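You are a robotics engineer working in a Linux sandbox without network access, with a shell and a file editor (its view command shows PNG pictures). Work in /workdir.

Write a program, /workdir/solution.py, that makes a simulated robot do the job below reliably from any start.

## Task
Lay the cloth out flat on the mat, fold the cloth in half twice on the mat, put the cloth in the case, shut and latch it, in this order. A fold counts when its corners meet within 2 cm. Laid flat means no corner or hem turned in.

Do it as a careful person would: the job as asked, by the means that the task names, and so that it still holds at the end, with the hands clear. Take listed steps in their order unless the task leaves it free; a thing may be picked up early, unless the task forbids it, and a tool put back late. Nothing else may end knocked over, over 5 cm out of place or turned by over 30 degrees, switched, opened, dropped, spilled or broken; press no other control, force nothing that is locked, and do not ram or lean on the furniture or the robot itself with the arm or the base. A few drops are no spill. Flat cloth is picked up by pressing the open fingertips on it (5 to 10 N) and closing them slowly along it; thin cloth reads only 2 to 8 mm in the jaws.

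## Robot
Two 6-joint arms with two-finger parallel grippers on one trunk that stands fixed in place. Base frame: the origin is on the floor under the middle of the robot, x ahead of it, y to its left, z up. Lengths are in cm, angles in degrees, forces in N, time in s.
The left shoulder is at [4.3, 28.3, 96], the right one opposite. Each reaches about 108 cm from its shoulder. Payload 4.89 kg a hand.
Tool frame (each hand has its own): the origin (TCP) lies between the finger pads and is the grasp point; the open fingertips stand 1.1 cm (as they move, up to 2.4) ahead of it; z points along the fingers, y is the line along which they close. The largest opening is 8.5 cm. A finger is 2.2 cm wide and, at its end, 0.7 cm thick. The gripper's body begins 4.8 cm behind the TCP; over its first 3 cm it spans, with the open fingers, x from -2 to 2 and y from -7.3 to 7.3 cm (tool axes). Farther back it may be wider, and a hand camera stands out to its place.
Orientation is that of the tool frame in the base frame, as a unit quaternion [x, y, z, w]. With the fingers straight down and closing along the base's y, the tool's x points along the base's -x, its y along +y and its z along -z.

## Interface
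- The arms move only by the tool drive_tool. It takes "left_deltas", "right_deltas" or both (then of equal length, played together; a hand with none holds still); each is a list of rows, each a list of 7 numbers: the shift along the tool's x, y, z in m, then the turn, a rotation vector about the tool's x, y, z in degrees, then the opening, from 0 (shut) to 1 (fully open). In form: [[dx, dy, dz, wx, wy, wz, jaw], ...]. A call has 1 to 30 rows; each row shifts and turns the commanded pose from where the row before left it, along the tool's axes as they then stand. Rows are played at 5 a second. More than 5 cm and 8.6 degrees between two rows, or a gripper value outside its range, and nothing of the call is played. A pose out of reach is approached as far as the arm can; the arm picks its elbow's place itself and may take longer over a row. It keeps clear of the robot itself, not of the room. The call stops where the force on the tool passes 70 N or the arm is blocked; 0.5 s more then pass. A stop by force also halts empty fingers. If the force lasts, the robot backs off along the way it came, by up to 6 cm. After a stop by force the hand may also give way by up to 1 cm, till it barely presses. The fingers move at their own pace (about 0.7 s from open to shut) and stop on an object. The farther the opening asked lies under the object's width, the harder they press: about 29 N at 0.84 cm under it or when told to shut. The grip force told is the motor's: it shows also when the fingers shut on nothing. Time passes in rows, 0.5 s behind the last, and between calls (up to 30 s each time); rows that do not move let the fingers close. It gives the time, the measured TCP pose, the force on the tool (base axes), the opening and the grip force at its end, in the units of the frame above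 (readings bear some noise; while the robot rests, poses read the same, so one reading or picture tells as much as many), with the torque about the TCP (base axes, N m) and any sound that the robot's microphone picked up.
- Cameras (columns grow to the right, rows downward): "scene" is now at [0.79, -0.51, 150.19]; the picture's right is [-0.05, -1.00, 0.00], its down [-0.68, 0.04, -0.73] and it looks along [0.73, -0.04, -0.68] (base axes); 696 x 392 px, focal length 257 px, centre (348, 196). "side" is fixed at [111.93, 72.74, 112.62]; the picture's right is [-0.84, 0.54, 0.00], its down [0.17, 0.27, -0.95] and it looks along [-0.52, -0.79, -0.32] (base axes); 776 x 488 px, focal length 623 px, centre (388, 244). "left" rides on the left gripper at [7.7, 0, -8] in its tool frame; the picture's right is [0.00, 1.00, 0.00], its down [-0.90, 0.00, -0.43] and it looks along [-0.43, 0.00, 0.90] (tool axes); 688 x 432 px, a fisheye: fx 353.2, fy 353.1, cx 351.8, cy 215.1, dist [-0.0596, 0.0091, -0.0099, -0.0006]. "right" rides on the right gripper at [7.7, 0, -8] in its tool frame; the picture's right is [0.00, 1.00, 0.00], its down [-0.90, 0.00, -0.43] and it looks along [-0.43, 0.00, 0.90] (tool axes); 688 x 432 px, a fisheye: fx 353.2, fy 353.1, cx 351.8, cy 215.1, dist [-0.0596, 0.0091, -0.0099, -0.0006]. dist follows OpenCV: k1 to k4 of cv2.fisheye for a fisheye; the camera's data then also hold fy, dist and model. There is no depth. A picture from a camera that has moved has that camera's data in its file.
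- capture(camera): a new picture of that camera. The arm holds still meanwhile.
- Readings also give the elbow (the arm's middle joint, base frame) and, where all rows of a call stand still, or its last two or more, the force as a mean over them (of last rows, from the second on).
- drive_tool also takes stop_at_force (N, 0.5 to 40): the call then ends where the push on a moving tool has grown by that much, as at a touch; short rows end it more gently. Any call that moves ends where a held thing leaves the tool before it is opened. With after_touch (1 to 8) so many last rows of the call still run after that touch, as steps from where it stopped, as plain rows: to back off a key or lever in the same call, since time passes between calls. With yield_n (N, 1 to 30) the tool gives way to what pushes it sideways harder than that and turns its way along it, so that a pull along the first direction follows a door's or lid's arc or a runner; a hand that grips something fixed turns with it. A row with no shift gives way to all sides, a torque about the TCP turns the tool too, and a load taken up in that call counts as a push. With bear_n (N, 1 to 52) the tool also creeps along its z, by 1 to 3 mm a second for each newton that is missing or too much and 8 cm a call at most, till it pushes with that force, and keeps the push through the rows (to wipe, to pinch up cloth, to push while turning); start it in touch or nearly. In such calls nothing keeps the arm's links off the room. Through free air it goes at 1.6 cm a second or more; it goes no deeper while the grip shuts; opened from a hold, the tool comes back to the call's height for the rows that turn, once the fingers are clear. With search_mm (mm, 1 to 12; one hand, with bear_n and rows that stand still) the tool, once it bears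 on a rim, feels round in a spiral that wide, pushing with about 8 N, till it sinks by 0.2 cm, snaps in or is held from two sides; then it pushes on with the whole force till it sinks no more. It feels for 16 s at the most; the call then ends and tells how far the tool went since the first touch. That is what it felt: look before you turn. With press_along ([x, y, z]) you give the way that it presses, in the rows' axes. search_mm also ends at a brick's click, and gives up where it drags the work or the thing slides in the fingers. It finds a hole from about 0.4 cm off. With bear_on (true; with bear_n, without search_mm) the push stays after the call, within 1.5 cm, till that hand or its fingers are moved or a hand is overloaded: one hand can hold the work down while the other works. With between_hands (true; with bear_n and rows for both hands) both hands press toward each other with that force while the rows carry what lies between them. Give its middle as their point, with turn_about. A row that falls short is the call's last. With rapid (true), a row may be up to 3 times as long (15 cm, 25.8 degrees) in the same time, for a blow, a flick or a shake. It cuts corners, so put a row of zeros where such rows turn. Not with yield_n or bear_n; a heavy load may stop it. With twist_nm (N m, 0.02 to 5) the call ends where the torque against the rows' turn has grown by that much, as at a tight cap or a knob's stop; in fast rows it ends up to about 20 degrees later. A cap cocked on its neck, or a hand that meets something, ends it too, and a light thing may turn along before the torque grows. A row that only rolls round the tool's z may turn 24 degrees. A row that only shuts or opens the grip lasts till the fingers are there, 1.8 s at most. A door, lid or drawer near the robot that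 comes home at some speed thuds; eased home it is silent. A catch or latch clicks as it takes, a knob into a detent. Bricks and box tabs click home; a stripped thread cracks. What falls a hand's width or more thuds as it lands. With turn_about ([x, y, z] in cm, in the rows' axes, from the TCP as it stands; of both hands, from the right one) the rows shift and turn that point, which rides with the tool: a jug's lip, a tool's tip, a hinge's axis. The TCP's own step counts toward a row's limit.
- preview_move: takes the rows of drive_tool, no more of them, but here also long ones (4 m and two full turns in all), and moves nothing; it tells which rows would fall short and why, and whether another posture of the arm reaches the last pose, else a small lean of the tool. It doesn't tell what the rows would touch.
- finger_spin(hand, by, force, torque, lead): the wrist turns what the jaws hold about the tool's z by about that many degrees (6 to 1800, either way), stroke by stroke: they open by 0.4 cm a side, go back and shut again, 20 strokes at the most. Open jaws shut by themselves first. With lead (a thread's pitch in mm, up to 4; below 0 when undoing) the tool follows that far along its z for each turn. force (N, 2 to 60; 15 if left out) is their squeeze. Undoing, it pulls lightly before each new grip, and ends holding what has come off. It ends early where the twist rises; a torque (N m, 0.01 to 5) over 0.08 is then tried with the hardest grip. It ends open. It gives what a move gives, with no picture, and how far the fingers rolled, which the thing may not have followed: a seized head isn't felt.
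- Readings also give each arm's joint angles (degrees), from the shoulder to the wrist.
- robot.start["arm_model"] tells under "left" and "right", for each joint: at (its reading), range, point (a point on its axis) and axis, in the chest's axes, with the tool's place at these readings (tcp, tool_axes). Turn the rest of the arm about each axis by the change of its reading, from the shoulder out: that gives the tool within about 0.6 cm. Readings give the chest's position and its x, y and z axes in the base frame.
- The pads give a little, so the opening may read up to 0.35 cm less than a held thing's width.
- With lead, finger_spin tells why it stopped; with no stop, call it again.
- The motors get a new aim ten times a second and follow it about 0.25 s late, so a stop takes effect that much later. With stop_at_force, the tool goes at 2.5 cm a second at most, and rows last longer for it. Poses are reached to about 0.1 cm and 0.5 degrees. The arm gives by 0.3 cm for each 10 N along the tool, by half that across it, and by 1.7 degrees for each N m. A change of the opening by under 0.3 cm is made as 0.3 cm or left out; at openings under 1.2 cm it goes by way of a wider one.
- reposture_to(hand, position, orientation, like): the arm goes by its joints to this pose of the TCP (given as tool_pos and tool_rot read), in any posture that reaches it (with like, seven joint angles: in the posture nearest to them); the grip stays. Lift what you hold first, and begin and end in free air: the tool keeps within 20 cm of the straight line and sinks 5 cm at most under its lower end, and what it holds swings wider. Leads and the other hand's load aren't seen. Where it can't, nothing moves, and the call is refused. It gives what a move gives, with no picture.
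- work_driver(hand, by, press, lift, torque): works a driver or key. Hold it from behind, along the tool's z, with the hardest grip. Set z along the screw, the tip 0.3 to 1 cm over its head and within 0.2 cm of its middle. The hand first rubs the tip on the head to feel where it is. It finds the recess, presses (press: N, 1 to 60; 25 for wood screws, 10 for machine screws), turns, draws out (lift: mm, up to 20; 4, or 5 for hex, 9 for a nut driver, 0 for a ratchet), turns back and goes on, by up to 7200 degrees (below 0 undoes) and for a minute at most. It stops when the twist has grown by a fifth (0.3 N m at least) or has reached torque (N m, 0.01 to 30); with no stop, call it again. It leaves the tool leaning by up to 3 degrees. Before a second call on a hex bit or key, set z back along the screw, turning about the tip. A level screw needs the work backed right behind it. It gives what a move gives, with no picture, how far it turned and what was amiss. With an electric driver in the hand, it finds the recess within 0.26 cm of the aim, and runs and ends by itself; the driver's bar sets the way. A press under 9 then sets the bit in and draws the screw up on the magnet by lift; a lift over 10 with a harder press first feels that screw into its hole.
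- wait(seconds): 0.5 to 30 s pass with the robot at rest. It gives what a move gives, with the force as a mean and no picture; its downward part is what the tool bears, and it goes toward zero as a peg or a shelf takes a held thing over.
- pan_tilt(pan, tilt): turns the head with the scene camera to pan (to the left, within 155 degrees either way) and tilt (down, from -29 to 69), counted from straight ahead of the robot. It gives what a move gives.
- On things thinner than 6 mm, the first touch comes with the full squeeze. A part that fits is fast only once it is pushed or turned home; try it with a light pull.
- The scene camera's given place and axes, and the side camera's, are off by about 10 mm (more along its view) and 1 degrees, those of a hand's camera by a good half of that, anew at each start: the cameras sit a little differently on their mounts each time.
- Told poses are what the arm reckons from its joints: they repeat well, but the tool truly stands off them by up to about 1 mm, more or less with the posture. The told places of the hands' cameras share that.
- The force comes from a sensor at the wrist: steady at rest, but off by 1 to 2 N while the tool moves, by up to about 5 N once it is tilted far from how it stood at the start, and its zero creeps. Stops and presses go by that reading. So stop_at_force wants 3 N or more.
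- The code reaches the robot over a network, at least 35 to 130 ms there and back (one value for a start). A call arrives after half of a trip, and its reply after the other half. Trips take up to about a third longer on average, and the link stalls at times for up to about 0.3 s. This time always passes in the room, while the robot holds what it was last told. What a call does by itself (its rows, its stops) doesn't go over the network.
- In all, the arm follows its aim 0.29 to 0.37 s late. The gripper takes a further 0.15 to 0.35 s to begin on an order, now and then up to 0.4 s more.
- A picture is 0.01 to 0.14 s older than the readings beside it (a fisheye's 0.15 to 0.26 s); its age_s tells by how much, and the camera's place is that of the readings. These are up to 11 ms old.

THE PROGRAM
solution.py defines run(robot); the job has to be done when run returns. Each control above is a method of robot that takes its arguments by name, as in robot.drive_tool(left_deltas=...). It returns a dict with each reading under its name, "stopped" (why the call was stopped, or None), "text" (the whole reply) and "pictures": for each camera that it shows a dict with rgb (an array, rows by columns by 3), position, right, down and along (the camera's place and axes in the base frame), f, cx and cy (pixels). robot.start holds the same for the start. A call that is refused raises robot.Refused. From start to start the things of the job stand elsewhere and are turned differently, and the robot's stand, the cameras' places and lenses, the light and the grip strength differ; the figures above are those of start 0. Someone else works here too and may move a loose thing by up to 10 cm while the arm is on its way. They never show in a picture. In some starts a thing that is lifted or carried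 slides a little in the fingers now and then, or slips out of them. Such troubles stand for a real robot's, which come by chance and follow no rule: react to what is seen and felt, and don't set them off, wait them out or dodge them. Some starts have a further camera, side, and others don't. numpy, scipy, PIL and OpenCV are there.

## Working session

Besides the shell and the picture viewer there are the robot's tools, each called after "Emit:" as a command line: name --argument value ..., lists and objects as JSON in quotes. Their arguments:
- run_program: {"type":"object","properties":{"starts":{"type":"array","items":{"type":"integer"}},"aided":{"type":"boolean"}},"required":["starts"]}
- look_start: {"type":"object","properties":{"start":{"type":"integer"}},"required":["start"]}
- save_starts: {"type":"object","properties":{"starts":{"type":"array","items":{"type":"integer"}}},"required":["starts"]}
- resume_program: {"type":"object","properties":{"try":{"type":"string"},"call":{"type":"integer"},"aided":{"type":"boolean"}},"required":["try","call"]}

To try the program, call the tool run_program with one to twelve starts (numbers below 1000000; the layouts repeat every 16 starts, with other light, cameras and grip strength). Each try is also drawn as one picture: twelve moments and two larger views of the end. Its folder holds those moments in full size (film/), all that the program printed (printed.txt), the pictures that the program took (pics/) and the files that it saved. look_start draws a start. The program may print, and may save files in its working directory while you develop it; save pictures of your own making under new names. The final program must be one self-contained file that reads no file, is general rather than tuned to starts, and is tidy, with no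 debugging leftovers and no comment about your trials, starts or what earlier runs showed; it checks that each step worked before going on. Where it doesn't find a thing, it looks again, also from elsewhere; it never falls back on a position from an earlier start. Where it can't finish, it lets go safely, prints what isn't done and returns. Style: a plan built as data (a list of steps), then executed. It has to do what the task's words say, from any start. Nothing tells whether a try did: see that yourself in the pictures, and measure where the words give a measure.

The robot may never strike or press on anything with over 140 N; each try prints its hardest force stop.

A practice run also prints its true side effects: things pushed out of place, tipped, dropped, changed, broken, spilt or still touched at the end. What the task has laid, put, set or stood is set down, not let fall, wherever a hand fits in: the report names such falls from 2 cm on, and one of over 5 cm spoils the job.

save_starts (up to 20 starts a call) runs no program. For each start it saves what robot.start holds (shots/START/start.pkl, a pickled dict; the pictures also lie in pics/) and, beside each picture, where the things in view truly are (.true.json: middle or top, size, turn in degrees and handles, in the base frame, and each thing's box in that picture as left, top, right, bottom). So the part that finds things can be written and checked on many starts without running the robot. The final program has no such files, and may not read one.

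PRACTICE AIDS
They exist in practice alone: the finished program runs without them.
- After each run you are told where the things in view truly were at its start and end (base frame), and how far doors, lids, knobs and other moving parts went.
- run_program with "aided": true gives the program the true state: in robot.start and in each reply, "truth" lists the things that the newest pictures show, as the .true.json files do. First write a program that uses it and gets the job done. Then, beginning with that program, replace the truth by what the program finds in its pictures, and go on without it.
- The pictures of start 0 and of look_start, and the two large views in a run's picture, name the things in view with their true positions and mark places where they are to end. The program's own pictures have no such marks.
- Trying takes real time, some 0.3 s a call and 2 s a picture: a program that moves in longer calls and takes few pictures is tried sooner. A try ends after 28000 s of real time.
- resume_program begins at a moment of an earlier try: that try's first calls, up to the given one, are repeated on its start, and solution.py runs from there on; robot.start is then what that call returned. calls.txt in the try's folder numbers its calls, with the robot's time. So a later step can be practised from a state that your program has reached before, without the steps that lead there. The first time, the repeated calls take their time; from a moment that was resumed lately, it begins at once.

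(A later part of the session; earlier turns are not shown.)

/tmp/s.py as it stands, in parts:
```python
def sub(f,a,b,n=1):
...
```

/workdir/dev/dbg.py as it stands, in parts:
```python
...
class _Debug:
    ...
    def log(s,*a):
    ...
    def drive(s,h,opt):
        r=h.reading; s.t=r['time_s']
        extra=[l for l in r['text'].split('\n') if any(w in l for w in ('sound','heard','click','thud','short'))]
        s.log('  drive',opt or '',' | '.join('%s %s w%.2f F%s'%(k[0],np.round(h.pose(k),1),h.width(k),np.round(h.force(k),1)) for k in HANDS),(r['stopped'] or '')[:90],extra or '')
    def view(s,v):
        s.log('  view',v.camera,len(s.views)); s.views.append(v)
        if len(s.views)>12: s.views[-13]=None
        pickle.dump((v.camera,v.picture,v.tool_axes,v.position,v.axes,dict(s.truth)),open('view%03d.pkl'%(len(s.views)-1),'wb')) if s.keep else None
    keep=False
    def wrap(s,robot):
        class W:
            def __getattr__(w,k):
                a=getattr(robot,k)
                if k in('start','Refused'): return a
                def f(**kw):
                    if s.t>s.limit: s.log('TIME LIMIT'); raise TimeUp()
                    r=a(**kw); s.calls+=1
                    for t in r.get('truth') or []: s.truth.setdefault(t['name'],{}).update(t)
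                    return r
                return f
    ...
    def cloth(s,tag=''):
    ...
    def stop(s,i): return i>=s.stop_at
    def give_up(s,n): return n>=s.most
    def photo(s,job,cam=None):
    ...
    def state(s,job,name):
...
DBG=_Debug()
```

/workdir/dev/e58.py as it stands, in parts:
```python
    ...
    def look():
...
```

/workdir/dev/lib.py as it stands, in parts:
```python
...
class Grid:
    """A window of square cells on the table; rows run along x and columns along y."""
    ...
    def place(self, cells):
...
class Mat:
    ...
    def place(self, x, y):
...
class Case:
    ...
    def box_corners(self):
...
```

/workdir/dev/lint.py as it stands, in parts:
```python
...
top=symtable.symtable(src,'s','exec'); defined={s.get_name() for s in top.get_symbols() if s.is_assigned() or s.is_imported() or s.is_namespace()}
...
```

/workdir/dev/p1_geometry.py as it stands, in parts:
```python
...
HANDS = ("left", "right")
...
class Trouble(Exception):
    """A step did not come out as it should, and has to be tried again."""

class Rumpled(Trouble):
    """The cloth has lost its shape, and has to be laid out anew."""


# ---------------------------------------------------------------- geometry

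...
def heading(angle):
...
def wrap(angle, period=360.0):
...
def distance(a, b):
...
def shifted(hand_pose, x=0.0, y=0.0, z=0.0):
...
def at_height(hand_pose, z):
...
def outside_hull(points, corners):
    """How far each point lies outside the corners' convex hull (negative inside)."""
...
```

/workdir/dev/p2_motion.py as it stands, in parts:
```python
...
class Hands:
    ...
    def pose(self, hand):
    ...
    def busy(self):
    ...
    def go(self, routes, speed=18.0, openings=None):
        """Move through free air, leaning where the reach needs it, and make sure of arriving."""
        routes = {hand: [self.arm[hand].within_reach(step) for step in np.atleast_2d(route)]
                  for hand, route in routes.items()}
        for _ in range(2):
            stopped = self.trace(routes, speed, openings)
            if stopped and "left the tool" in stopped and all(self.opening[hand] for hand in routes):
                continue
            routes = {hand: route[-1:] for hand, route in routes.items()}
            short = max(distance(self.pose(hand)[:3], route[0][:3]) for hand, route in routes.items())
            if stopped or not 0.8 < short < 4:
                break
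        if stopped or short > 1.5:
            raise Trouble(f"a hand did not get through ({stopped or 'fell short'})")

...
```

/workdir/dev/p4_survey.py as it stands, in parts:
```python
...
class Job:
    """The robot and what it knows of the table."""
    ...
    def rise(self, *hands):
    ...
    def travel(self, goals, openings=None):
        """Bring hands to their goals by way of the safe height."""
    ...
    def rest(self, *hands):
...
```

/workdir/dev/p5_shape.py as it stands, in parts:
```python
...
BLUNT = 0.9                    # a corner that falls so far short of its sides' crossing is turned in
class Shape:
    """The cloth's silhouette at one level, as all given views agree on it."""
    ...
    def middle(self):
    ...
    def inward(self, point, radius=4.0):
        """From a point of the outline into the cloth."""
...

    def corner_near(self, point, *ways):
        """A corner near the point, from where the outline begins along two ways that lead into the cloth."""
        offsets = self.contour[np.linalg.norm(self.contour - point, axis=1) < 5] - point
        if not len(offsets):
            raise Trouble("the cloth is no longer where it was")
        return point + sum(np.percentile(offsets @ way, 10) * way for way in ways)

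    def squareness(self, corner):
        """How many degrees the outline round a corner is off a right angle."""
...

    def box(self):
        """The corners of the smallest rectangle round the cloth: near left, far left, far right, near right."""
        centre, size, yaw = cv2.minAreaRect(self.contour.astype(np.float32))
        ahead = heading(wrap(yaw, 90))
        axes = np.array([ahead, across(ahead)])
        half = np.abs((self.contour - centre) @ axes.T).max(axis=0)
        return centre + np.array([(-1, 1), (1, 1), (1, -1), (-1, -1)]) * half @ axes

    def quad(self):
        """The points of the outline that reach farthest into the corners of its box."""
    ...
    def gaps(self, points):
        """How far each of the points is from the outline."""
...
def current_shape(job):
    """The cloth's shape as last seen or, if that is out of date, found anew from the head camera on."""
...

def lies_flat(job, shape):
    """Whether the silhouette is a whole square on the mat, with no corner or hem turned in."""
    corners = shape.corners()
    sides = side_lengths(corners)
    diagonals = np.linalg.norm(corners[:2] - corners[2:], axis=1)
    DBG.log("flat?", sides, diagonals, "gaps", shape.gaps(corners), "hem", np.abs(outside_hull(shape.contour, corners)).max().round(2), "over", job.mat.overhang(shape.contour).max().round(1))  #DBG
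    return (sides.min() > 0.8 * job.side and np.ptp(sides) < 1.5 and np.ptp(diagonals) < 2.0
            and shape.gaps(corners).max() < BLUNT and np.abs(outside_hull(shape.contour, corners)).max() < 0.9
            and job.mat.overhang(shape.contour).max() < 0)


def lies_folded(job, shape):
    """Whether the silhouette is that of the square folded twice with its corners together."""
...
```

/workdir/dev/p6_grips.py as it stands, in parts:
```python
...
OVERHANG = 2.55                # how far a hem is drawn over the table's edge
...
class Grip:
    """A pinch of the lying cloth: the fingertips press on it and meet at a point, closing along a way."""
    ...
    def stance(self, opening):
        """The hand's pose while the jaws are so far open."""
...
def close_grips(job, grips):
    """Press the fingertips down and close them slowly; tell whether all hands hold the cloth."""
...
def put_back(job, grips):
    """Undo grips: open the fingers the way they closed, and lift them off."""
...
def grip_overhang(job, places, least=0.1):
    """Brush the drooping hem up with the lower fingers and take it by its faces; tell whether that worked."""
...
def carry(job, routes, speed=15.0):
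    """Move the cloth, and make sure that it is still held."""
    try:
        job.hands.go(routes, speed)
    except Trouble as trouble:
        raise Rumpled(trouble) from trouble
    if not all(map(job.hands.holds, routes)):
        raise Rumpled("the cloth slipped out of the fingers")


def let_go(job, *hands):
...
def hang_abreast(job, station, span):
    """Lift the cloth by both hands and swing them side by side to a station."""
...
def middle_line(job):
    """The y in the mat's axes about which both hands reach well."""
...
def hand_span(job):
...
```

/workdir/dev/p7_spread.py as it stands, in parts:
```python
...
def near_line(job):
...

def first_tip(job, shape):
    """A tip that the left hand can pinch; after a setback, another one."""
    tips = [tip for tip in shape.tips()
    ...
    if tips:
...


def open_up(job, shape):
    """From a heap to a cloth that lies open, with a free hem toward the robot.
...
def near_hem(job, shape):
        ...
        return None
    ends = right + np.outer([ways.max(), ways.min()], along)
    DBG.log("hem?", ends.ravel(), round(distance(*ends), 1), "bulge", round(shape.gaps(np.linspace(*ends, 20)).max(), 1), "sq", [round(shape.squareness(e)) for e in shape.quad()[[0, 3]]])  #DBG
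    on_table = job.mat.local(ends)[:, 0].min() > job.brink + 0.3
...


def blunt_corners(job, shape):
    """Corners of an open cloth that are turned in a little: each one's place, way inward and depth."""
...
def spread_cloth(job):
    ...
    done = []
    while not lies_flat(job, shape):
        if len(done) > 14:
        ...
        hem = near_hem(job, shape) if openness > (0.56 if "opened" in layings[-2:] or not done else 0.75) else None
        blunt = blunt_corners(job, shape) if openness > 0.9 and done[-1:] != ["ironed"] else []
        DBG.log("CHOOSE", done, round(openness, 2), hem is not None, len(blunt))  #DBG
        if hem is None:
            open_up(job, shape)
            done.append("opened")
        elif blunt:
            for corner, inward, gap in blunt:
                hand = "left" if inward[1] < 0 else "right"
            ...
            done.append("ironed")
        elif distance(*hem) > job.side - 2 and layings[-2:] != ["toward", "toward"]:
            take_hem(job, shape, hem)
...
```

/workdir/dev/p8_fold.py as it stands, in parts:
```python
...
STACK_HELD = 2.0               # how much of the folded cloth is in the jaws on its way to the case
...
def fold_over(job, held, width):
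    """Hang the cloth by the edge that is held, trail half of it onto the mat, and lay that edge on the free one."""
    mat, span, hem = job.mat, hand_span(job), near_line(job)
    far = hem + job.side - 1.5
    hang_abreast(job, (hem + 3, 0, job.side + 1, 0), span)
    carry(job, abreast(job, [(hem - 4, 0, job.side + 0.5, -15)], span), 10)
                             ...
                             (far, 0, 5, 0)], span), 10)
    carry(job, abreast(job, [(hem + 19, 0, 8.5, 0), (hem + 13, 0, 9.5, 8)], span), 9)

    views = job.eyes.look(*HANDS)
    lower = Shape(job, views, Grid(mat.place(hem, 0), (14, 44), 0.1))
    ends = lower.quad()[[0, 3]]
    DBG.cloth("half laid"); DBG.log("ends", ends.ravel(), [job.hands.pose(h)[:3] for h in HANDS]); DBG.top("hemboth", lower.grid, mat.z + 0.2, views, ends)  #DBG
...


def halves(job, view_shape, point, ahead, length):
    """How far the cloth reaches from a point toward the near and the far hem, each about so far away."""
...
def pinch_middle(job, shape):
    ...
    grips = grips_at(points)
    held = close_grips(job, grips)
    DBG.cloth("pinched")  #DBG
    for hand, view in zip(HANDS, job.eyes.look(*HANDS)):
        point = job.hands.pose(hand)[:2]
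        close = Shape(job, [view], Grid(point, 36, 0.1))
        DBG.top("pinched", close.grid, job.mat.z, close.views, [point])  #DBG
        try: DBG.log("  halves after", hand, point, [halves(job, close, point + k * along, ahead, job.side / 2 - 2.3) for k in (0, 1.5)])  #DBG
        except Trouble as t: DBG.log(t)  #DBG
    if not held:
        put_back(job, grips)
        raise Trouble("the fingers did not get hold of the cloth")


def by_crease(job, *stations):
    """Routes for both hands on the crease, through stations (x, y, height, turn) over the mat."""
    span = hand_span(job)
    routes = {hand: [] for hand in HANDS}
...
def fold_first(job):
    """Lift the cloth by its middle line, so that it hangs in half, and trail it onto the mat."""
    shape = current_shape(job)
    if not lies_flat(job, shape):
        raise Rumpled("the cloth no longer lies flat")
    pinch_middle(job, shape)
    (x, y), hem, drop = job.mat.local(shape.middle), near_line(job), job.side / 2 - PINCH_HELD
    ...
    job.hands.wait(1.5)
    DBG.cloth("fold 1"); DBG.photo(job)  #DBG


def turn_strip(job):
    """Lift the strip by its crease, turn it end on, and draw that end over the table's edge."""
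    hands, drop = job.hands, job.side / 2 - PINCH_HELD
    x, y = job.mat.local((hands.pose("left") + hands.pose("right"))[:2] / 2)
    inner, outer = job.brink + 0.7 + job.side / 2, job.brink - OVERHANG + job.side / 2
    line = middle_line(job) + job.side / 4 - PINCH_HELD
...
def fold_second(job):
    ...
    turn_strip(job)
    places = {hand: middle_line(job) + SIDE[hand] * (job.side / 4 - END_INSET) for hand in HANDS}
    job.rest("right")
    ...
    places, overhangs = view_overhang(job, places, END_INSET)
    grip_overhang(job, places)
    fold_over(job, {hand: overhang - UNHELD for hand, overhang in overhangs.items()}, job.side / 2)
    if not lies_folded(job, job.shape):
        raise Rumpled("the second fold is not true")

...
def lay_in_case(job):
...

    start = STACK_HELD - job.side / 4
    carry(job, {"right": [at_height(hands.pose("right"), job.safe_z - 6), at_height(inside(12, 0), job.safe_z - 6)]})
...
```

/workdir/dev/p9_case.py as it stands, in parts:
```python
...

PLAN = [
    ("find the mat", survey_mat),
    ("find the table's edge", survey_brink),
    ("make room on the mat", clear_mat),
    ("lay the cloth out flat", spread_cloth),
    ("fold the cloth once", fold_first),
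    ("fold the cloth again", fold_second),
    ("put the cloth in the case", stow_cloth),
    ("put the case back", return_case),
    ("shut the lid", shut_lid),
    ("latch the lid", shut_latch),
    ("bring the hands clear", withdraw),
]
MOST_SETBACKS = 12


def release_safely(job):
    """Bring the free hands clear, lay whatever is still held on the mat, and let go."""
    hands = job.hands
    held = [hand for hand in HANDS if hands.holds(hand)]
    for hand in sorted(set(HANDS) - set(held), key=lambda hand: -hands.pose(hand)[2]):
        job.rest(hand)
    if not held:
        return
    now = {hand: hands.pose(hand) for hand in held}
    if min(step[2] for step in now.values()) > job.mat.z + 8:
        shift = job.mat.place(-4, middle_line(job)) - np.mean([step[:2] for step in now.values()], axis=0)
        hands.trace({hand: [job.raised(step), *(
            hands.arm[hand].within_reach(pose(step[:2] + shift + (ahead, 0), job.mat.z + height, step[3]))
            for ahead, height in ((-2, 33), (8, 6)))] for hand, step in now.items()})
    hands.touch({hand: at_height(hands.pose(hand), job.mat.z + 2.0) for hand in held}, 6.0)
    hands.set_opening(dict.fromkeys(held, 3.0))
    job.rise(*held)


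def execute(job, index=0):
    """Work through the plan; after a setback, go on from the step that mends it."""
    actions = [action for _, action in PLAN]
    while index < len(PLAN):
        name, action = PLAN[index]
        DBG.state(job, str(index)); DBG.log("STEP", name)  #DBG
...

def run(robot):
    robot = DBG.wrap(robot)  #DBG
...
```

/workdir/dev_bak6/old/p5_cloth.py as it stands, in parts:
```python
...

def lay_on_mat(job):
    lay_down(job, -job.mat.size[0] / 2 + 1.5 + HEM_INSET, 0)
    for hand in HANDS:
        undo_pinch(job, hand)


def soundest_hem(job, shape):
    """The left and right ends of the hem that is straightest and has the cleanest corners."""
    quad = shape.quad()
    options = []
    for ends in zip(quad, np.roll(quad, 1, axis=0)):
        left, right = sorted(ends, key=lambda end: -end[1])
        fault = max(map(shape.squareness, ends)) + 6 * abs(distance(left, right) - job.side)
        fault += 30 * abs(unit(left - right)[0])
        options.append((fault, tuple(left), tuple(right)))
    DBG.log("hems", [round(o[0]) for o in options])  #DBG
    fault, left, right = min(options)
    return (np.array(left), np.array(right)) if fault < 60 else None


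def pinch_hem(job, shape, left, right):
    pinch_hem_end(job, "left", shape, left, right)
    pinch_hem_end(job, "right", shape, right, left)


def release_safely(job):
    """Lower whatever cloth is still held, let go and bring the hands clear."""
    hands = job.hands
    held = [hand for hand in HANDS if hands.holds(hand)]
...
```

View /tmp/m.png

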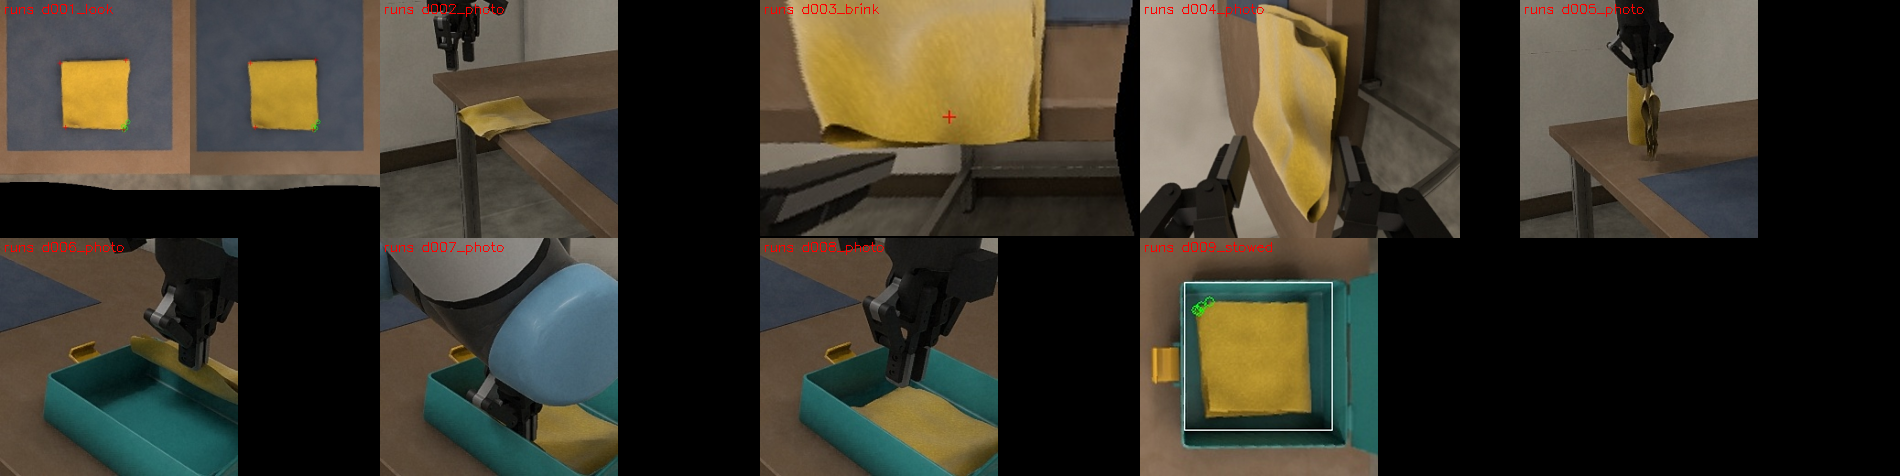

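```bash
cd /workdir/dev; cat > /tmp/ed3.py <<'EOF'
exec(open('/tmp/s.py').read())
import re
# --- one kind of trouble, fallbacks in the plan
sub('p1_geometry.py','''

class Rumpled(Trouble):
    """The cloth has lost its shape, and has to be laid out anew."""
''','')
sub('p6_grips.py','''    try:
        job.hands.go(routes, speed)
    except Trouble as trouble:
        raise Rumpled(trouble) from trouble
''','''    job.hands.go(routes, speed)
''')
for f in ('p6_grips.py','p8_fold.py'):
    s=open(f).read().replace('Rumpled','Trouble'); open(f,'w').write(s)
sub('p2_motion.py','''            if stopped and "left the tool" in stopped and all(self.opening[hand] for hand in routes):
                continue''','''            if stopped and "left the tool" in stopped and not any(map(self.holds, routes)):
                continue''')

s=open('p9_case.py').read()
a=s.index('PLAN = ['); b=s.index('def run(robot)')
s=s[:a]+'''PLAN = [
    # what is to be done, how, and from which step to go on after a setback
    ("find the mat", survey_mat, survey_mat),
    ("find the table's edge", survey_brink, survey_brink),
    ("make room on the mat", clear_mat, clear_mat),
    ("lay the cloth out flat", spread_cloth, spread_cloth),
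    ("fold the cloth once", fold_first, spread_cloth),
    ("fold the cloth again", fold_second, spread_cloth),
    ("put the cloth in the case", stow_cloth, spread_cloth),
    ("put the case back", return_case, return_case),
    ("shut the lid", shut_lid, shut_lid),
    ("latch the lid", shut_latch, shut_lid),
    ("bring the hands clear", withdraw, withdraw),
]
MOST_SETBACKS = 12


def release_safely(job):
    """Bring the free hands clear, lay whatever is still held on the mat, and let go."""
    hands = job.hands
    for _ in range(3):
        try:
            for hand in sorted(set(HANDS) - set(hands.busy()), key=lambda hand: -hands.pose(hand)[2]):
                job.rest(hand)
            if hands.busy():
                lay_on_mat(job)
            return
        except (Trouble, job.robot.Refused) as trouble:
            print(f"While letting go: {trouble}.")
            DBG.log("RELEASE", trouble)  #DBG


def execute(job, index=0):
    """Work through the plan; after a setback, go on from the step that mends it."""
    actions = [action for _, action, _ in PLAN]
    while index < len(PLAN):
        name, action, mending = PLAN[index]
        DBG.state(job, str(index)); DBG.log("STEP", name)  #DBG
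        if DBG.stop(index): return  #DBG
        try:
            action(job)
            index += 1
        except (Trouble, job.robot.Refused) as trouble:
            print(f"Setback in '{name}': {trouble}.")
            DBG.log("TROUBLE", trouble)  #DBG
            job.setbacks += 1
            index = actions.index(mending)
            release_safely(job)
            if job.setbacks > MOST_SETBACKS:
                print("Not done: " + "; ".join(name for name, _, _ in PLAN[index:]) + ".")
                return
            if DBG.give_up(job.setbacks): return  #DBG
    DBG.cloth("end")  #DBG
    print("The cloth is folded and in the case, which is shut and latched.")


'''+s[b:]
open('p9_case.py','w').write(s)

# --- laying down, fetching
sub('p7_spread.py','''def first_tip(job, shape):''','''def lay_on_mat(job):
    """Lift the cloth clear, however it is held, trail it onto the mat and let go."""
    hands, held = job.hands, job.hands.busy()
    now = {hand: hands.pose(hand) for hand in held}
    shift = job.mat.place(-8, middle_line(job)) - np.mean([step[:2] for step in now.values()], axis=0)
    hands.go({hand: [at_height(step, job.safe_z + 4), *(
        pose(step[:2] + shift + (ahead, 0), job.mat.z + height, step[3], step[4:] / 2)
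        for ahead, height in ((0, 33), (3, 22), (12, 4)))] for hand, step in now.items()})
    let_go(job, *held)
    job.rise(*held)


def fetch(job, shape):
    """Bring back a cloth that lies far to the right or in the case, by a spot that is clear of the walls."""
    walls = np.abs(outside_hull(shape.points, job.case.box_corners()[:, :2]))
    depths = cv2.distanceTransform(shape.mask.astype(np.uint8), cv2.DIST_L2, 3)[shape.mask] * shape.grid.cell
    point = shape.points[np.argmax(np.minimum(walls - 3, depths))]
    grip = Grip(job, "right", point, heading(job.case.yaw + 90), facing=wrap(job.case.yaw - 180))
    if grip.yaw is None:
        raise Trouble("the cloth is out of reach")
    job.rest("left")
    job.travel({"right": shifted(grip.stance(grip.width), z=10)}, {"right": grip.width})
    if not close_grips(job, {"right": grip}):
        raise Trouble("the fingers did not get hold of the cloth")
    lay_on_mat(job)


def first_tip(job, shape):''')
sub('p7_spread.py','''        if hem is None:
            open_up(job, shape)''','''        if distance(shape.middle, job.case.centre) < 20 or shape.middle[1] < -32:
            fetch(job, shape)
            done.append("fetched")
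        elif hem is None:
            open_up(job, shape)''')
sub('p7_spread.py','''        blunt = blunt_corners(job, shape) if openness > 0.9 and done[-1:] != ["ironed"] else []
''','''        blunt = blunt_corners(job, shape) if openness > 0.9 else []
        tucked = done[-1:] == ["ironed"] and any(inward[0] > 0 for _, inward, _ in blunt)
''')
sub('p7_spread.py','        elif blunt:\n','        elif blunt and done[-1:] != ["ironed"]:\n')
sub('p7_spread.py','''job.side - 2 and layings[-2:] != ["toward", "toward"]:''','''job.side - 2 and layings[-2:] != ["toward", "toward"] and not tucked:''')
sub('p7_spread.py','while not lies_flat(job, shape):','while not lies_flat(job, shape, leniency=1 + 0.1 * max(len(done) - 5, 0)):')
sub('p5_shape.py','def lies_flat(job, shape):','def lies_flat(job, shape, leniency):')
sub('p5_shape.py','''np.ptp(sides) < 1.5 and np.ptp(diagonals) < 2.0
            and shape.gaps(corners).max() < BLUNT and np.abs(outside_hull(shape.contour, corners)).max() < 0.9
            and job''','''np.ptp(sides) < 1.0 * leniency and np.ptp(diagonals) < 2.0
            and shape.gaps(corners).max() < BLUNT
            and np.abs(outside_hull(shape.contour, corners)).max() < 0.7 * leniency
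            and job''')
s=open('p5_shape.py').read()
a=s.index('    def corner_near'); b=s.index('    def box(self)')
s=s[:a]+s[b:]; open('p5_shape.py','w').write(s)
sub('p7_spread.py',', "sq", [round(shape.squareness(e)) for e in shape.quad()[[0, 3]]])',')')

# --- folds
sub('p8_fold.py','''    shape = current_shape(job)
    if not lies_flat(job, shape):
        raise Trouble("the cloth no longer lies flat")
    pinch_middle''','''    shape = current_shape(job)
    pinch_middle''')
sub('p8_fold.py','''    DBG.cloth("fold 1"); DBG.photo(job)  #DBG
''','''    DBG.cloth("fold 1"); DBG.photo(job)  #DBG
    turn_strip(job)
''')
s=open('p8_fold.py').read()
a=s.index('    held = close_grips(job, grips)'); b=s.index('def by_crease')
s=s[:a]+'''    close_grips(job, grips)
    DBG.cloth("pinched")  #DBG
    unequal = []
    for hand, view in zip(HANDS, job.eyes.look(*HANDS)):
        point = job.hands.pose(hand)[:2]
        close = Shape(job, [view], Grid(point, 36, 0.1))
        DBG.top("pinched", close.grid, job.mat.z, close.views, [point])  #DBG
        try: DBG.log("  halves after", hand, point, [halves(job, close, point + k * along, ahead, job.side / 2 - 2.3) for k in (0, 1.5)])  #DBG
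        except Trouble as t: DBG.log(t)  #DBG
        unequal.append(np.ptp(halves(job, close, point + 1.5 * along, ahead, job.side / 2 - 2.3)))
    if min(map(job.hands.thickness, HANDS)) < 0.175 or max(unequal) > 0.65 + 0.04 * job.setbacks:
        put_back(job, grips)
        raise Trouble("the fingers did not take the cloth by its very middle")


'''+s[b:]
open('p8_fold.py','w').write(s)
sub('p8_fold.py','''    turn_strip(job)
    places = {hand''','''    places = {hand''')
sub('p8_fold.py','''    grip_overhang(job, places)
    fold_over''','''    if not any(grip_overhang(job, places, 0.175) for _ in range(2)):
        raise Trouble("the fingers did not get hold of both layers")
    fold_over''')
sub('p8_fold.py','job.brink - OVERHANG + job.side / 2','job.brink - OVERHANG + 0.3 + job.side / 2')
sub('p8_fold.py','''    mat, span, hem = job.mat, hand_span(job), near_line(job)''','''    mat, span, hem, y = job.mat, hand_span(job), near_line(job), middle_line(job) - 4''')
s=open('p8_fold.py').read()
a=s.index('    hang_abreast(job, (hem + 3, 0'); b=s.index('    ends = lower.quad()')
t=s[a:b]
for o in ('hem + 3','hem - 4','hem - 3','hem + 9','far - 5','(far','hem + 19','hem + 13','mat.place(hem'):
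    assert o+', 0' in t,o
    t=t.replace(o+', 0',o+', y')
s=s[:a]+t+s[b:]
open('p8_fold.py','w').write(s)
sub('p8_fold.py','start = STACK_HELD - job.side / 4','start = STACK_HELD + 0.6 - job.side / 4')
sub('p8_fold.py','''    shape = current_shape(job)
    if not lies_folded(job, shape):
        raise Trouble("the cloth no longer lies folded")
    job.rest("left")''','''    shape = current_shape(job)
    job.rest("left")''')
sub('p8_fold.py','''    if not lies_folded(job, job.shape):
        raise Trouble("the second fold is not true")''','''    DBG.store("folded", job, job.shape.views)  #DBG
    if not lies_folded(job, job.shape):
        raise Trouble("the folds are not true")''')
sub('dbg.py','''    keep=False
''','''    keep=False
    def store(s,name,job,views):
        pickle.dump(dict(views=[(v.camera,v.picture,v.tool_axes,v.position,v.axes,v.kinds) for v in views],truth=dict(s.truth),mat=dict(job.mat.__dict__),case=dict(job.case.__dict__),side=job.side,brink=job.brink),open('%s_%d.pkl'%(name,s.calls),'wb'))
''')
EOF
python3 /tmp/ed3.py; cat > e54.py <<'EOF'
def run(robot):
    DBG.limit=1000
    try: execute(Job(DBG.wrap(robot)))
    except TimeUp: print('time up')
EOF
python3 build.py e54.py; python3 lint.py | head -20; grep -n "Rumpled" p*.py; grep -h "halves after" /workdir/runs/090_*/log.txt | head -30
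```

```text
unused local w in __getattr__
unused local K in gaps
UNDEFINED s in top
UNDEFINED name in top
UNDEFINED grid in top
UNDEFINED z in top
UNDEFINED views in top
UNDEFINED marks in top
UNDEFINED lines in top
UNDEFINED ims in top
UNDEFINED v in top
UNDEFINED im in top
UNDEFINED px in top
UNDEFINED l in top
UNDEFINED t in top
UNDEFINED p in top
unused local self in busy
unused local first in play
unused local moments in trace
unused local y in find_brink
[256 515s]   halves after left [79.57 11.9 ] [array([12.01, 12.11]), array([12.  , 12.32])]
[256 515s]   halves after right [ 80.   -11.63] [array([12. , 12.5]), array([12.08, 12.21])]
[290 590s]   halves after left [80.35 11.5 ] [array([11.61, 12.81]), array([11.83, 12.2 ])]
[290 590s]   halves after right [ 79.87 -11.61] [array([11.91, 12.1 ]), array([11.91, 12.1 ])]
[166 327s]   halves after left [79.8 12.3] [array([11.69, 11.91]), array([11.58, 11.89])]
[166 327s]   halves after right [ 78.5  -10.73] [array([12.77, 11.97]), array([12.46, 12.02])]
[205 416s]   halves after left [83.83 11.62] [array([10.47, 11.67]), array([10.38, 11.7 ])]
[205 416s]   halves after right [ 84.96 -11.47] [array([12.44, 11.97]), array([12.39, 12.14])]
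[200 415s]   halves after left [79.75 -8.4 ] [array([11.8 , 11.69]), array([11.71, 11.69])]
[200 415s]   halves after right [ 79.21 -31.67] [array([11.99, 11.39]), array([11.71, 11.57])]
[285 584s]   halves after left [83.66  6.77] [array([11.86, 12.46]), array([11.79, 12.69])]
[285 584s]   halves after right [ 84.75 -16.46] [array([12.22, 12.64]), array([12.23, 12.66])]
```

```bash
rm -f /tmp/lock*
```

```text
(no output)
```

Emit:
run_program --starts '[48,49,50,52,53,55,56,58,59,60,61,63]' --aided true

```text
start 48: the program ran to its end; ended at 625 s after 330 calls; force stops 0; side effects: none; picture: runs/096_start48/film.png
truly, at the start (base frame, cm): cloth middle [77.1, 34.0, 75.6], its own corners [[87.3, 34.7, 74.1], [80.0, 28.3, 74.1], [67.6, 35.0, 74.1], [73.2, 43.3, 74.1]], 30% lying open; mat top [81.0, 0.0, 74.2], turned -90.0 degrees; case latch middle [84.8, -30.5, 78.4], turned to 75.0 degrees (shut 0.0, open 75.0)
truly, at the end (base frame, cm): cloth middle [83.8, -42.0, 74.7], its own corners [[91.3, -36.7, 74.8], [90.8, -35.9, 74.7], [90.0, -35.4, 74.6], [90.6, -36.2, 74.5]], 28% lying open; mat top [81.0, 0.0, 74.2], turned -90.0 degrees; case top [83.6, -41.8, 74.4], turned 172.0 degrees
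truly, parts that move: case latch turns from 0 (shut) to 75 (open) degrees: 75 at the start, 0.1 to 75 on the way, 0.1 at the end; case lid turns from 0 (shut) to 112 (open) degrees: 112 at the start, -0 to 112 on the way, -0 at the end
The cloth is folded and in the case, which is shut and latched.

start 49: the program ran to its end; ended at 1001 s after 448 calls; force stops 0; side effects: lc cloth is still touched; picture: runs/096_start49/film.png
truly, at the start (base frame, cm): cloth middle [73.9, 31.2, 75.7], its own corners [[82.5, 33.7, 74.1], [77.1, 25.7, 74.1], [64.4, 30.8, 74.1], [77.0, 33.0, 77.4]], 25% lying open; mat top [81.0, 0.0, 74.2], turned -90.0 degrees; case top [75.8, -33.0, 74.4], turned 7.0 degrees; case lid middle [74.2, -19.9, 88.7], turned to 112.0 degrees (shut 0.0, open 112.0); case middle [75.9, -33.4, 76.9], turned 7.0 degrees; case latch middle [77.2, -44.2, 78.4], turned to 75.0 degrees (shut 0.0, open 75.0)
truly, at the end (base frame, cm): cloth middle [87.6, 2.4, 75.4], its own corners [[93.1, 5.5, 74.3], [86.2, 11.1, 75.7], [80.6, -3.6, 74.3], [87.2, -13.4, 74.3]], 27% lying open; mat top [81.0, 0.0, 74.2], turned -90.0 degrees; case latch middle [75.6, -34.6, 78.4], turned to 75.0 degrees (shut 0.0, open 75.0); case middle [75.9, -45.5, 76.9], turned -178.0 degrees
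truly, parts that move: case lid turns from 0 (shut) to 112 (open) degrees: 112 at the start, 112 to 112 on the way, 112 at the end; case latch turns from 0 (shut) to 75 (open) degrees: 75 at the start, 75 to 75 on the way, 75 at the end
time up

start 50: the program ran to its end; ended at 1004 s after 456 calls; force stops 0; side effects: none; picture: runs/096_start50/film.png
truly, at the start (base frame, cm): cloth middle [73.5, 21.9, 75.6], its own corners [[80.3, 26.1, 74.1], [75.7, 18.3, 74.1], [64.1, 17.6, 74.1], [77.9, 20.1, 75.5]], 25% lying open; mat top [81.0, -10.0, 74.2], turned -90.0 degrees; case top [84.8, -30.7, 74.6], turned 68.0 degrees; case lid middle [72.5, -26.1, 88.9], turned to 112.0 degrees (shut 0.0, open 112.0); case middle [85.2, -30.9, 77.1], turned 68.0 degrees
truly, at the end (base frame, cm): cloth middle [80.1, -10.0, 74.5], its own corners [[91.3, 4.0, 74.3], [67.8, 3.4, 74.3], [68.5, -24.2, 74.6], [92.3, -22.9, 75.4]], 88% lying open; mat top [81.0, -10.0, 74.2], turned -90.0 degrees; case top [75.8, -55.1, 74.4], turned 179.0 degrees; case latch middle [75.9, -43.8, 78.4], turned to 75.0 degrees (shut 0.0, open 75.0); case middle [75.8, -54.6, 76.9], turned 179.0 degrees
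truly, parts that move: case lid turns from 0 (shut) to 112 (open) degrees: 112 at the start, 112 to 112 on the way, 112 at the end; case latch turns from 0 (shut) to 75 (open) degrees: 75 at the start, 75 to 75 on the way, 75 at the end
Setback in 'lay the cloth out flat': no corner of the cloth came free.
Setback in 'fold the cloth once': the fingers did not take the cloth by its very middle.
time up

start 52: the program ran to its end; ended at 970 s after 466 calls; force stops 0; side effects: none; picture: runs/096_start52/film.png
truly, at the start (base frame, cm): cloth middle [83.0, 31.4, 76.2], its own corners [[91.4, 34.3, 74.1], [85.6, 25.7, 74.1], [73.8, 33.6, 74.1], [87.7, 32.7, 74.2]], 25% lying open; mat top [81.0, 0.0, 74.2], turned -90.0 degrees; case top [87.0, -20.8, 74.6], turned 162.0 degrees; case lid middle [82.9, -33.5, 88.6], turned to 112.0 degrees (shut 0.0, open 112.0)
truly, at the end (base frame, cm): cloth middle [82.6, -0.4, 74.9], its own corners [[69.3, -12.1, 74.8], [88.4, -11.8, 75.2], [89.9, 13.9, 75.0], [73.2, 3.0, 75.3]], 62% lying open; mat top [81.0, 0.0, 74.2], turned -90.0 degrees; case top [76.3, -42.9, 74.4], turned -179.0 degrees; case lid middle [76.5, -56.1, 88.7], turned to 112.0 degrees (shut 0.0, open 112.0); case middle [76.3, -42.5, 76.9], turned -179.0 degrees; case latch middle [76.1, -31.6, 78.4], turned to 75.0 degrees (shut 0.0, open 75.0)
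truly, parts that move: case lid turns from 0 (shut) to 112 (open) degrees: 112 at the start, 112 to 112 on the way, 112 at the end; case latch turns from 0 (shut) to 75 (open) degrees: 75 at the start, 75 to 75 on the way, 75 at the end
Setback in 'lay the cloth out flat': the cloth is no longer where it was.
Setback in 'lay the cloth out flat': the cloth is no longer where it was.
Setback in 'lay the cloth out flat': the cloth is no longer where it was.
Setback in 'lay the cloth out flat': the cloth is no longer where it was.
Setback in 'lay the cloth out flat': the cloth is no longer where it was.
Setback in 'lay the cloth out flat': the cloth is no longer where it was.
Setback in 'lay the cloth out flat': the cloth is no longer where it was.
Setback in 'lay the cloth out flat': the cloth is no longer where it was.
Setback in 'lay the cloth out flat': the cloth is no longer where it was.
Setback in 'lay the cloth out flat': the cloth is no longer where it was.
Setback in 'lay the cloth out flat': the cloth is no longer where it was.
Setback in 'lay the cloth out flat': the cloth is no longer where it was.
Setback in 'lay the cloth out flat': the cloth is no longer where it was.
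Not done: lay the cloth out flat; fold the cloth once; fold the cloth again; put the cloth in the case; put the case back; shut the lid; latch the lid; bring the hands clear.

start 53: the program ran to its end; ended at 802 s after 398 calls; force stops 0; side effects: none; picture: runs/096_start53/film.png
truly, at the start (base frame, cm): cloth middle [83.2, 34.0, 75.6], its own corners [[90.8, 39.0, 74.1], [88.7, 31.2, 74.1], [74.1, 25.0, 74.1], [86.0, 38.8, 79.0]], 30% lying open; mat top [86.0, 0.0, 74.2], turned -90.0 degrees; case top [76.9, -27.3, 74.5], turned 7.0 degrees; case lid middle [75.2, -14.4, 88.9], turned to 112.0 degrees (shut 0.0, open 112.0); case middle [77.0, -27.8, 77.0], turned 7.0 degrees; case latch middle [78.4, -38.6, 78.4], turned to 75.0 degrees (shut 0.0, open 75.0)
truly, at the end (base frame, cm): cloth middle [76.8, -27.7, 74.9], its own corners [[72.4, -35.9, 74.6], [72.4, -35.3, 74.5], [68.9, -32.4, 76.1], [72.7, -35.0, 75.7]], 30% lying open; mat top [86.0, 0.0, 74.2], turned -90.0 degrees; case top [77.2, -27.6, 74.5], turned 8.0 degrees; case latch middle [78.6, -37.3, 79.4], turned to 0.1 degrees (shut 0.0, open 75.0)
truly, parts that move: case lid turns from 0 (shut) to 112 (open) degrees: 112 at the start, -0 to 112 on the way, -0 at the end; case latch turns from 0 (shut) to 75 (open) degrees: 75 at the start, 0.1 to 75 on the way, 0.1 at the end
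The cloth is folded and in the case, which is shut and latched.

start 55: the program ran to its end; ended at 750 s after 368 calls; force stops 0; side effects: none; picture: runs/096_start55/film.png
truly, at the start (base frame, cm): cloth middle [82.1, 11.6, 75.6], its own corners [[91.9, 13.5, 74.1], [85.8, 6.4, 74.1], [71.3, 10.8, 74.1], [83.2, 19.0, 76.7]], 27% lying open; mat top [81.0, -20.0, 74.2], turned -90.0 degrees; case top [74.4, -42.7, 74.5], turned -4.0 degrees; case lid middle [75.3, -29.7, 89.0], turned to 112.0 degrees (shut 0.0, open 112.0); case middle [74.4, -43.2, 77.0], turned -4.0 degrees; case latch middle [73.7, -54.0, 78.4], turned to 75.0 degrees (shut 0.0, open 75.0)
truly, at the end (base frame, cm): cloth middle [73.4, -43.3, 74.8], its own corners [[68.3, -51.0, 74.9], [67.9, -50.5, 74.5], [67.0, -50.1, 74.9], [67.6, -50.4, 74.7]], 27% lying open; mat top [81.0, -20.0, 74.2], turned -90.0 degrees; case top [74.6, -43.1, 74.5], turned -3.0 degrees; case lid middle [74.6, -43.3, 80.1], turned to -0.0 degrees (shut 0.0, open 112.0); case latch middle [74.0, -52.9, 79.4], turned to -0.0 degrees (shut 0.0, open 75.0); case middle [74.5, -43.6, 77.0], turned -3.0 degrees
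truly, parts that move: case lid turns from 0 (shut) to 112 (open) degrees: 112 at the start, -0 to 112 on the way, -0 at the end; case latch turns from 0 (shut) to 75 (open) degrees: 75 at the start, -0 to 75 on the way, -0 at the end
The cloth is folded and in the case, which is shut and latched.

start 56: the program ran to its end; ended at 690 s after 360 calls; force stops 0; side effects: none; picture: runs/096_start56/film.png
truly, at the start (base frame, cm): cloth middle [77.4, 27.5, 76.2], its own corners [[83.9, 32.8, 74.1], [81.8, 24.0, 74.1], [68.4, 17.9, 75.0], [79.1, 25.1, 77.7]], 27% lying open; mat top [81.0, -5.0, 74.2], turned -90.0 degrees; case top [80.8, -37.5, 74.4], turned 84.0 degrees; case lid middle [67.7, -36.2, 88.7], turned to 112.0 degrees (shut 0.0, open 112.0); case middle [81.2, -37.5, 76.9], turned 84.0 degrees
truly, at the end (base frame, cm): cloth middle [81.3, -39.0, 74.7], its own corners [[87.8, -45.8, 74.6], [88.0, -45.6, 74.5], [87.7, -45.7, 74.5], [86.9, -45.6, 75.3]], 27% lying open; mat top [81.0, -5.0, 74.2], turned -90.0 degrees; case top [81.2, -37.6, 74.4], turned 84.0 degrees
truly, parts that move: case lid turns from 0 (shut) to 112 (open) degrees: 112 at the start, -0 to 112 on the way, -0 at the end; case latch turns from 0 (shut) to 75 (open) degrees: 75 at the start, 0.1 to 75 on the way, 0.1 at the end
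The cloth is folded and in the case, which is shut and latched.

start 58: the program ran to its end; ended at 1001 s after 483 calls; force stops 0; side effects: lc cloth is still touched; picture: runs/096_start58/film.png
truly, at the start (base frame, cm): cloth middle [83.7, 31.1, 75.6], its own corners [[92.5, 33.9, 74.1], [86.7, 26.6, 74.1], [75.5, 31.5, 74.1], [88.8, 34.6, 78.2]], 25% lying open; mat top [86.0, -5.0, 74.2], turned -90.0 degrees; case top [84.8, -29.1, 74.5], turned -41.0 degrees; case latch middle [77.4, -37.7, 78.4], turned to 75.0 degrees (shut 0.0, open 75.0); case lid middle [93.4, -19.3, 88.9], turned to 112.0 degrees (shut 0.0, open 112.0); case middle [84.5, -29.5, 77.0], turned -41.0 degrees
truly, at the end (base frame, cm): cloth middle [68.6, 15.2, 74.4], its own corners [[74.0, 7.6, 74.5], [73.8, 7.9, 74.6], [74.0, 8.4, 74.6], [74.0, 7.8, 74.3]], 26% lying open; mat top [86.0, -5.0, 74.2], turned -90.0 degrees; case top [81.1, -50.1, 74.4], turned -180.0 degrees
truly, parts that move: case latch turns from 0 (shut) to 75 (open) degrees: 75 at the start, 75 to 75 on the way, 75 at the end; case lid turns from 0 (shut) to 112 (open) degrees: 112 at the start, 112 to 112 on the way, 112 at the end
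Setback in 'put the cloth in the case': the fingers did not get hold of the folded cloth.
time up

start 59: the program ran to its end; ended at 940 s after 464 calls; force stops 0; side effects: none; picture: runs/096_start59/film.png
truly, at the start (base frame, cm): cloth middle [75.0, 27.9, 76.1], its own corners [[82.7, 29.2, 74.1], [76.8, 21.7, 74.1], [63.8, 25.1, 74.1], [79.9, 31.3, 76.6]], 25% lying open; mat top [81.0, -10.0, 74.2], turned -90.0 degrees; case top [81.8, -32.0, 74.5], turned -122.0 degrees; case latch middle [72.2, -26.1, 78.6], turned to 75.0 degrees (shut 0.0, open 75.0); case lid middle [93.0, -39.1, 88.7], turned to 112.0 degrees (shut 0.0, open 112.0); case middle [81.4, -31.8, 77.0], turned -122.0 degrees
truly, at the end (base frame, cm): cloth middle [82.6, -30.7, 75.0], its own corners [[80.3, -21.8, 74.9], [79.8, -21.6, 74.9], [79.3, -22.5, 74.8], [79.5, -22.6, 74.7]], 27% lying open; mat top [81.0, -10.0, 74.2], turned -90.0 degrees; case top [82.0, -32.0, 74.5], turned -122.0 degrees; case latch middle [73.8, -26.8, 79.6], turned to -0.0 degrees (shut 0.0, open 75.0)
truly, parts that move: case latch turns from 0 (shut) to 75 (open) degrees: 75 at the start, -0 to 75 on the way, -0 at the end; case lid turns from 0 (shut) to 112 (open) degrees: 112 at the start, -0 to 112 on the way, -0 at the end
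The cloth is folded and in the case, which is shut and latched.

start 60: the program ran to its end; ended at 1004 s after 498 calls; force stops 0; side effects: none; picture: runs/096_start60/film.png
truly, at the start (base frame, cm): cloth middle [78.6, 44.6, 75.5], its own corners [[86.8, 51.6, 74.1], [85.9, 42.9, 74.1], [70.4, 36.5, 74.1], [73.7, 42.1, 76.8]], 34% lying open; mat top [81.0, 10.0, 74.2], turned -90.0 degrees; case top [74.2, -32.3, 74.4], turned 1.0 degrees; case lid middle [74.1, -19.1, 88.7], turned to 112.0 degrees (shut 0.0, open 112.0); case middle [74.2, -32.7, 76.9], turned 1.0 degrees; case latch middle [74.3, -43.6, 78.4], turned to 75.0 degrees (shut 0.0, open 75.0)
truly, at the end (base frame, cm): cloth middle [74.4, -32.9, 74.7], its own corners [[68.5, -40.3, 74.5], [68.5, -39.6, 74.9], [68.9, -40.3, 74.8], [68.5, -40.1, 74.6]], 26% lying open; mat top [81.0, 10.0, 74.2], turned -90.0 degrees; case top [74.5, -32.6, 74.4], turned 2.0 degrees; case lid middle [73.9, -19.4, 88.7], turned to 112.0 degrees (shut 0.0, open 112.0); case middle [74.5, -33.0, 76.9], turned 2.0 degrees; case latch middle [74.9, -43.9, 78.4], turned to 75.0 degrees (shut 0.0, open 75.0)
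truly, parts that move: case lid turns from 0 (shut) to 112 (open) degrees: 112 at the start, 112 to 112 on the way, 112 at the end; case latch turns from 0 (shut) to 75 (open) degrees: 75 at the start, 75 to 75 on the way, 75 at the end
time up

start 61: the program ran to its end; ended at 906 s after 459 calls; force stops 0; side effects: none; picture: runs/096_start61/film.png
truly, at the start (base frame, cm): cloth middle [74.0, 31.8, 75.4], its own corners [[84.4, 34.7, 74.1], [79.0, 27.6, 74.1], [64.0, 29.5, 74.1], [64.3, 37.8, 74.1]], 32% lying open; mat top [81.0, 0.0, 74.2], turned -90.0 degrees; case top [83.9, -28.5, 74.5], turned 61.0 degrees; case lid middle [72.2, -22.3, 88.8], turned to 112.0 degrees (shut 0.0, open 112.0); case middle [84.3, -28.7, 77.0], turned 61.0 degrees; case latch middle [93.8, -34.0, 78.5], turned to 75.0 degrees (shut 0.0, open 75.0)
truly, at the end (base frame, cm): cloth middle [84.6, -28.1, 74.9], its own corners [[87.4, -37.0, 74.6], [88.1, -36.5, 74.7], [88.3, -36.7, 74.6], [86.1, -36.7, 74.5]], 27% lying open; mat top [81.0, 0.0, 74.2], turned -90.0 degrees; case top [84.1, -28.6, 74.5], turned 62.0 degrees
truly, parts that move: case lid turns from 0 (shut) to 112 (open) degrees: 112 at the start, -0 to 112 on the way, -0 at the end; case latch turns from 0 (shut) to 75 (open) degrees: 75 at the start, 0.1 to 75 on the way, 0.1 at the end
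Setback in 'fold the cloth once': the fingers did not take the cloth by its very middle.
The cloth is folded and in the case, which is shut and latched.

start 63: the program ran to its end; ended at 935 s after 470 calls; force stops 0; side effects: none; picture: runs/096_start63/film.png
truly, at the start (base frame, cm): cloth middle [77.6, 24.7, 75.8], its own corners [[86.8, 28.7, 75.1], [82.0, 20.3, 74.1], [68.1, 23.5, 74.1], [77.4, 31.8, 77.8]], 26% lying open; mat top [81.0, -10.0, 74.2], turned -90.0 degrees; case top [80.7, -30.2, 74.6], turned 136.0 degrees; case lid middle [71.5, -39.8, 88.7], turned to 112.0 degrees (shut 0.0, open 112.0); case middle [81.0, -29.9, 77.1], turned 136.0 degrees; case latch middle [88.6, -22.2, 78.6], turned to 75.0 degrees (shut 0.0, open 75.0)
truly, at the end (base frame, cm): cloth middle [81.2, -31.4, 74.9], its own corners [[90.8, -32.5, 74.6], [90.2, -32.8, 75.1], [89.8, -30.8, 74.6], [89.9, -29.8, 74.6]], 30% lying open; mat top [81.0, -10.0, 74.2], turned -90.0 degrees; case top [80.9, -30.0, 74.6], turned 136.0 degrees
truly, parts that move: case lid turns from 0 (shut) to 112 (open) degrees: 112 at the start, -0 to 112 on the way, -0 at the end; case latch turns from 0 (shut) to 75 (open) degrees: 75 at the start, 0.1 to 75 on the way, 0.1 at the end
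The cloth is folded and in the case, which is shut and latched.
```

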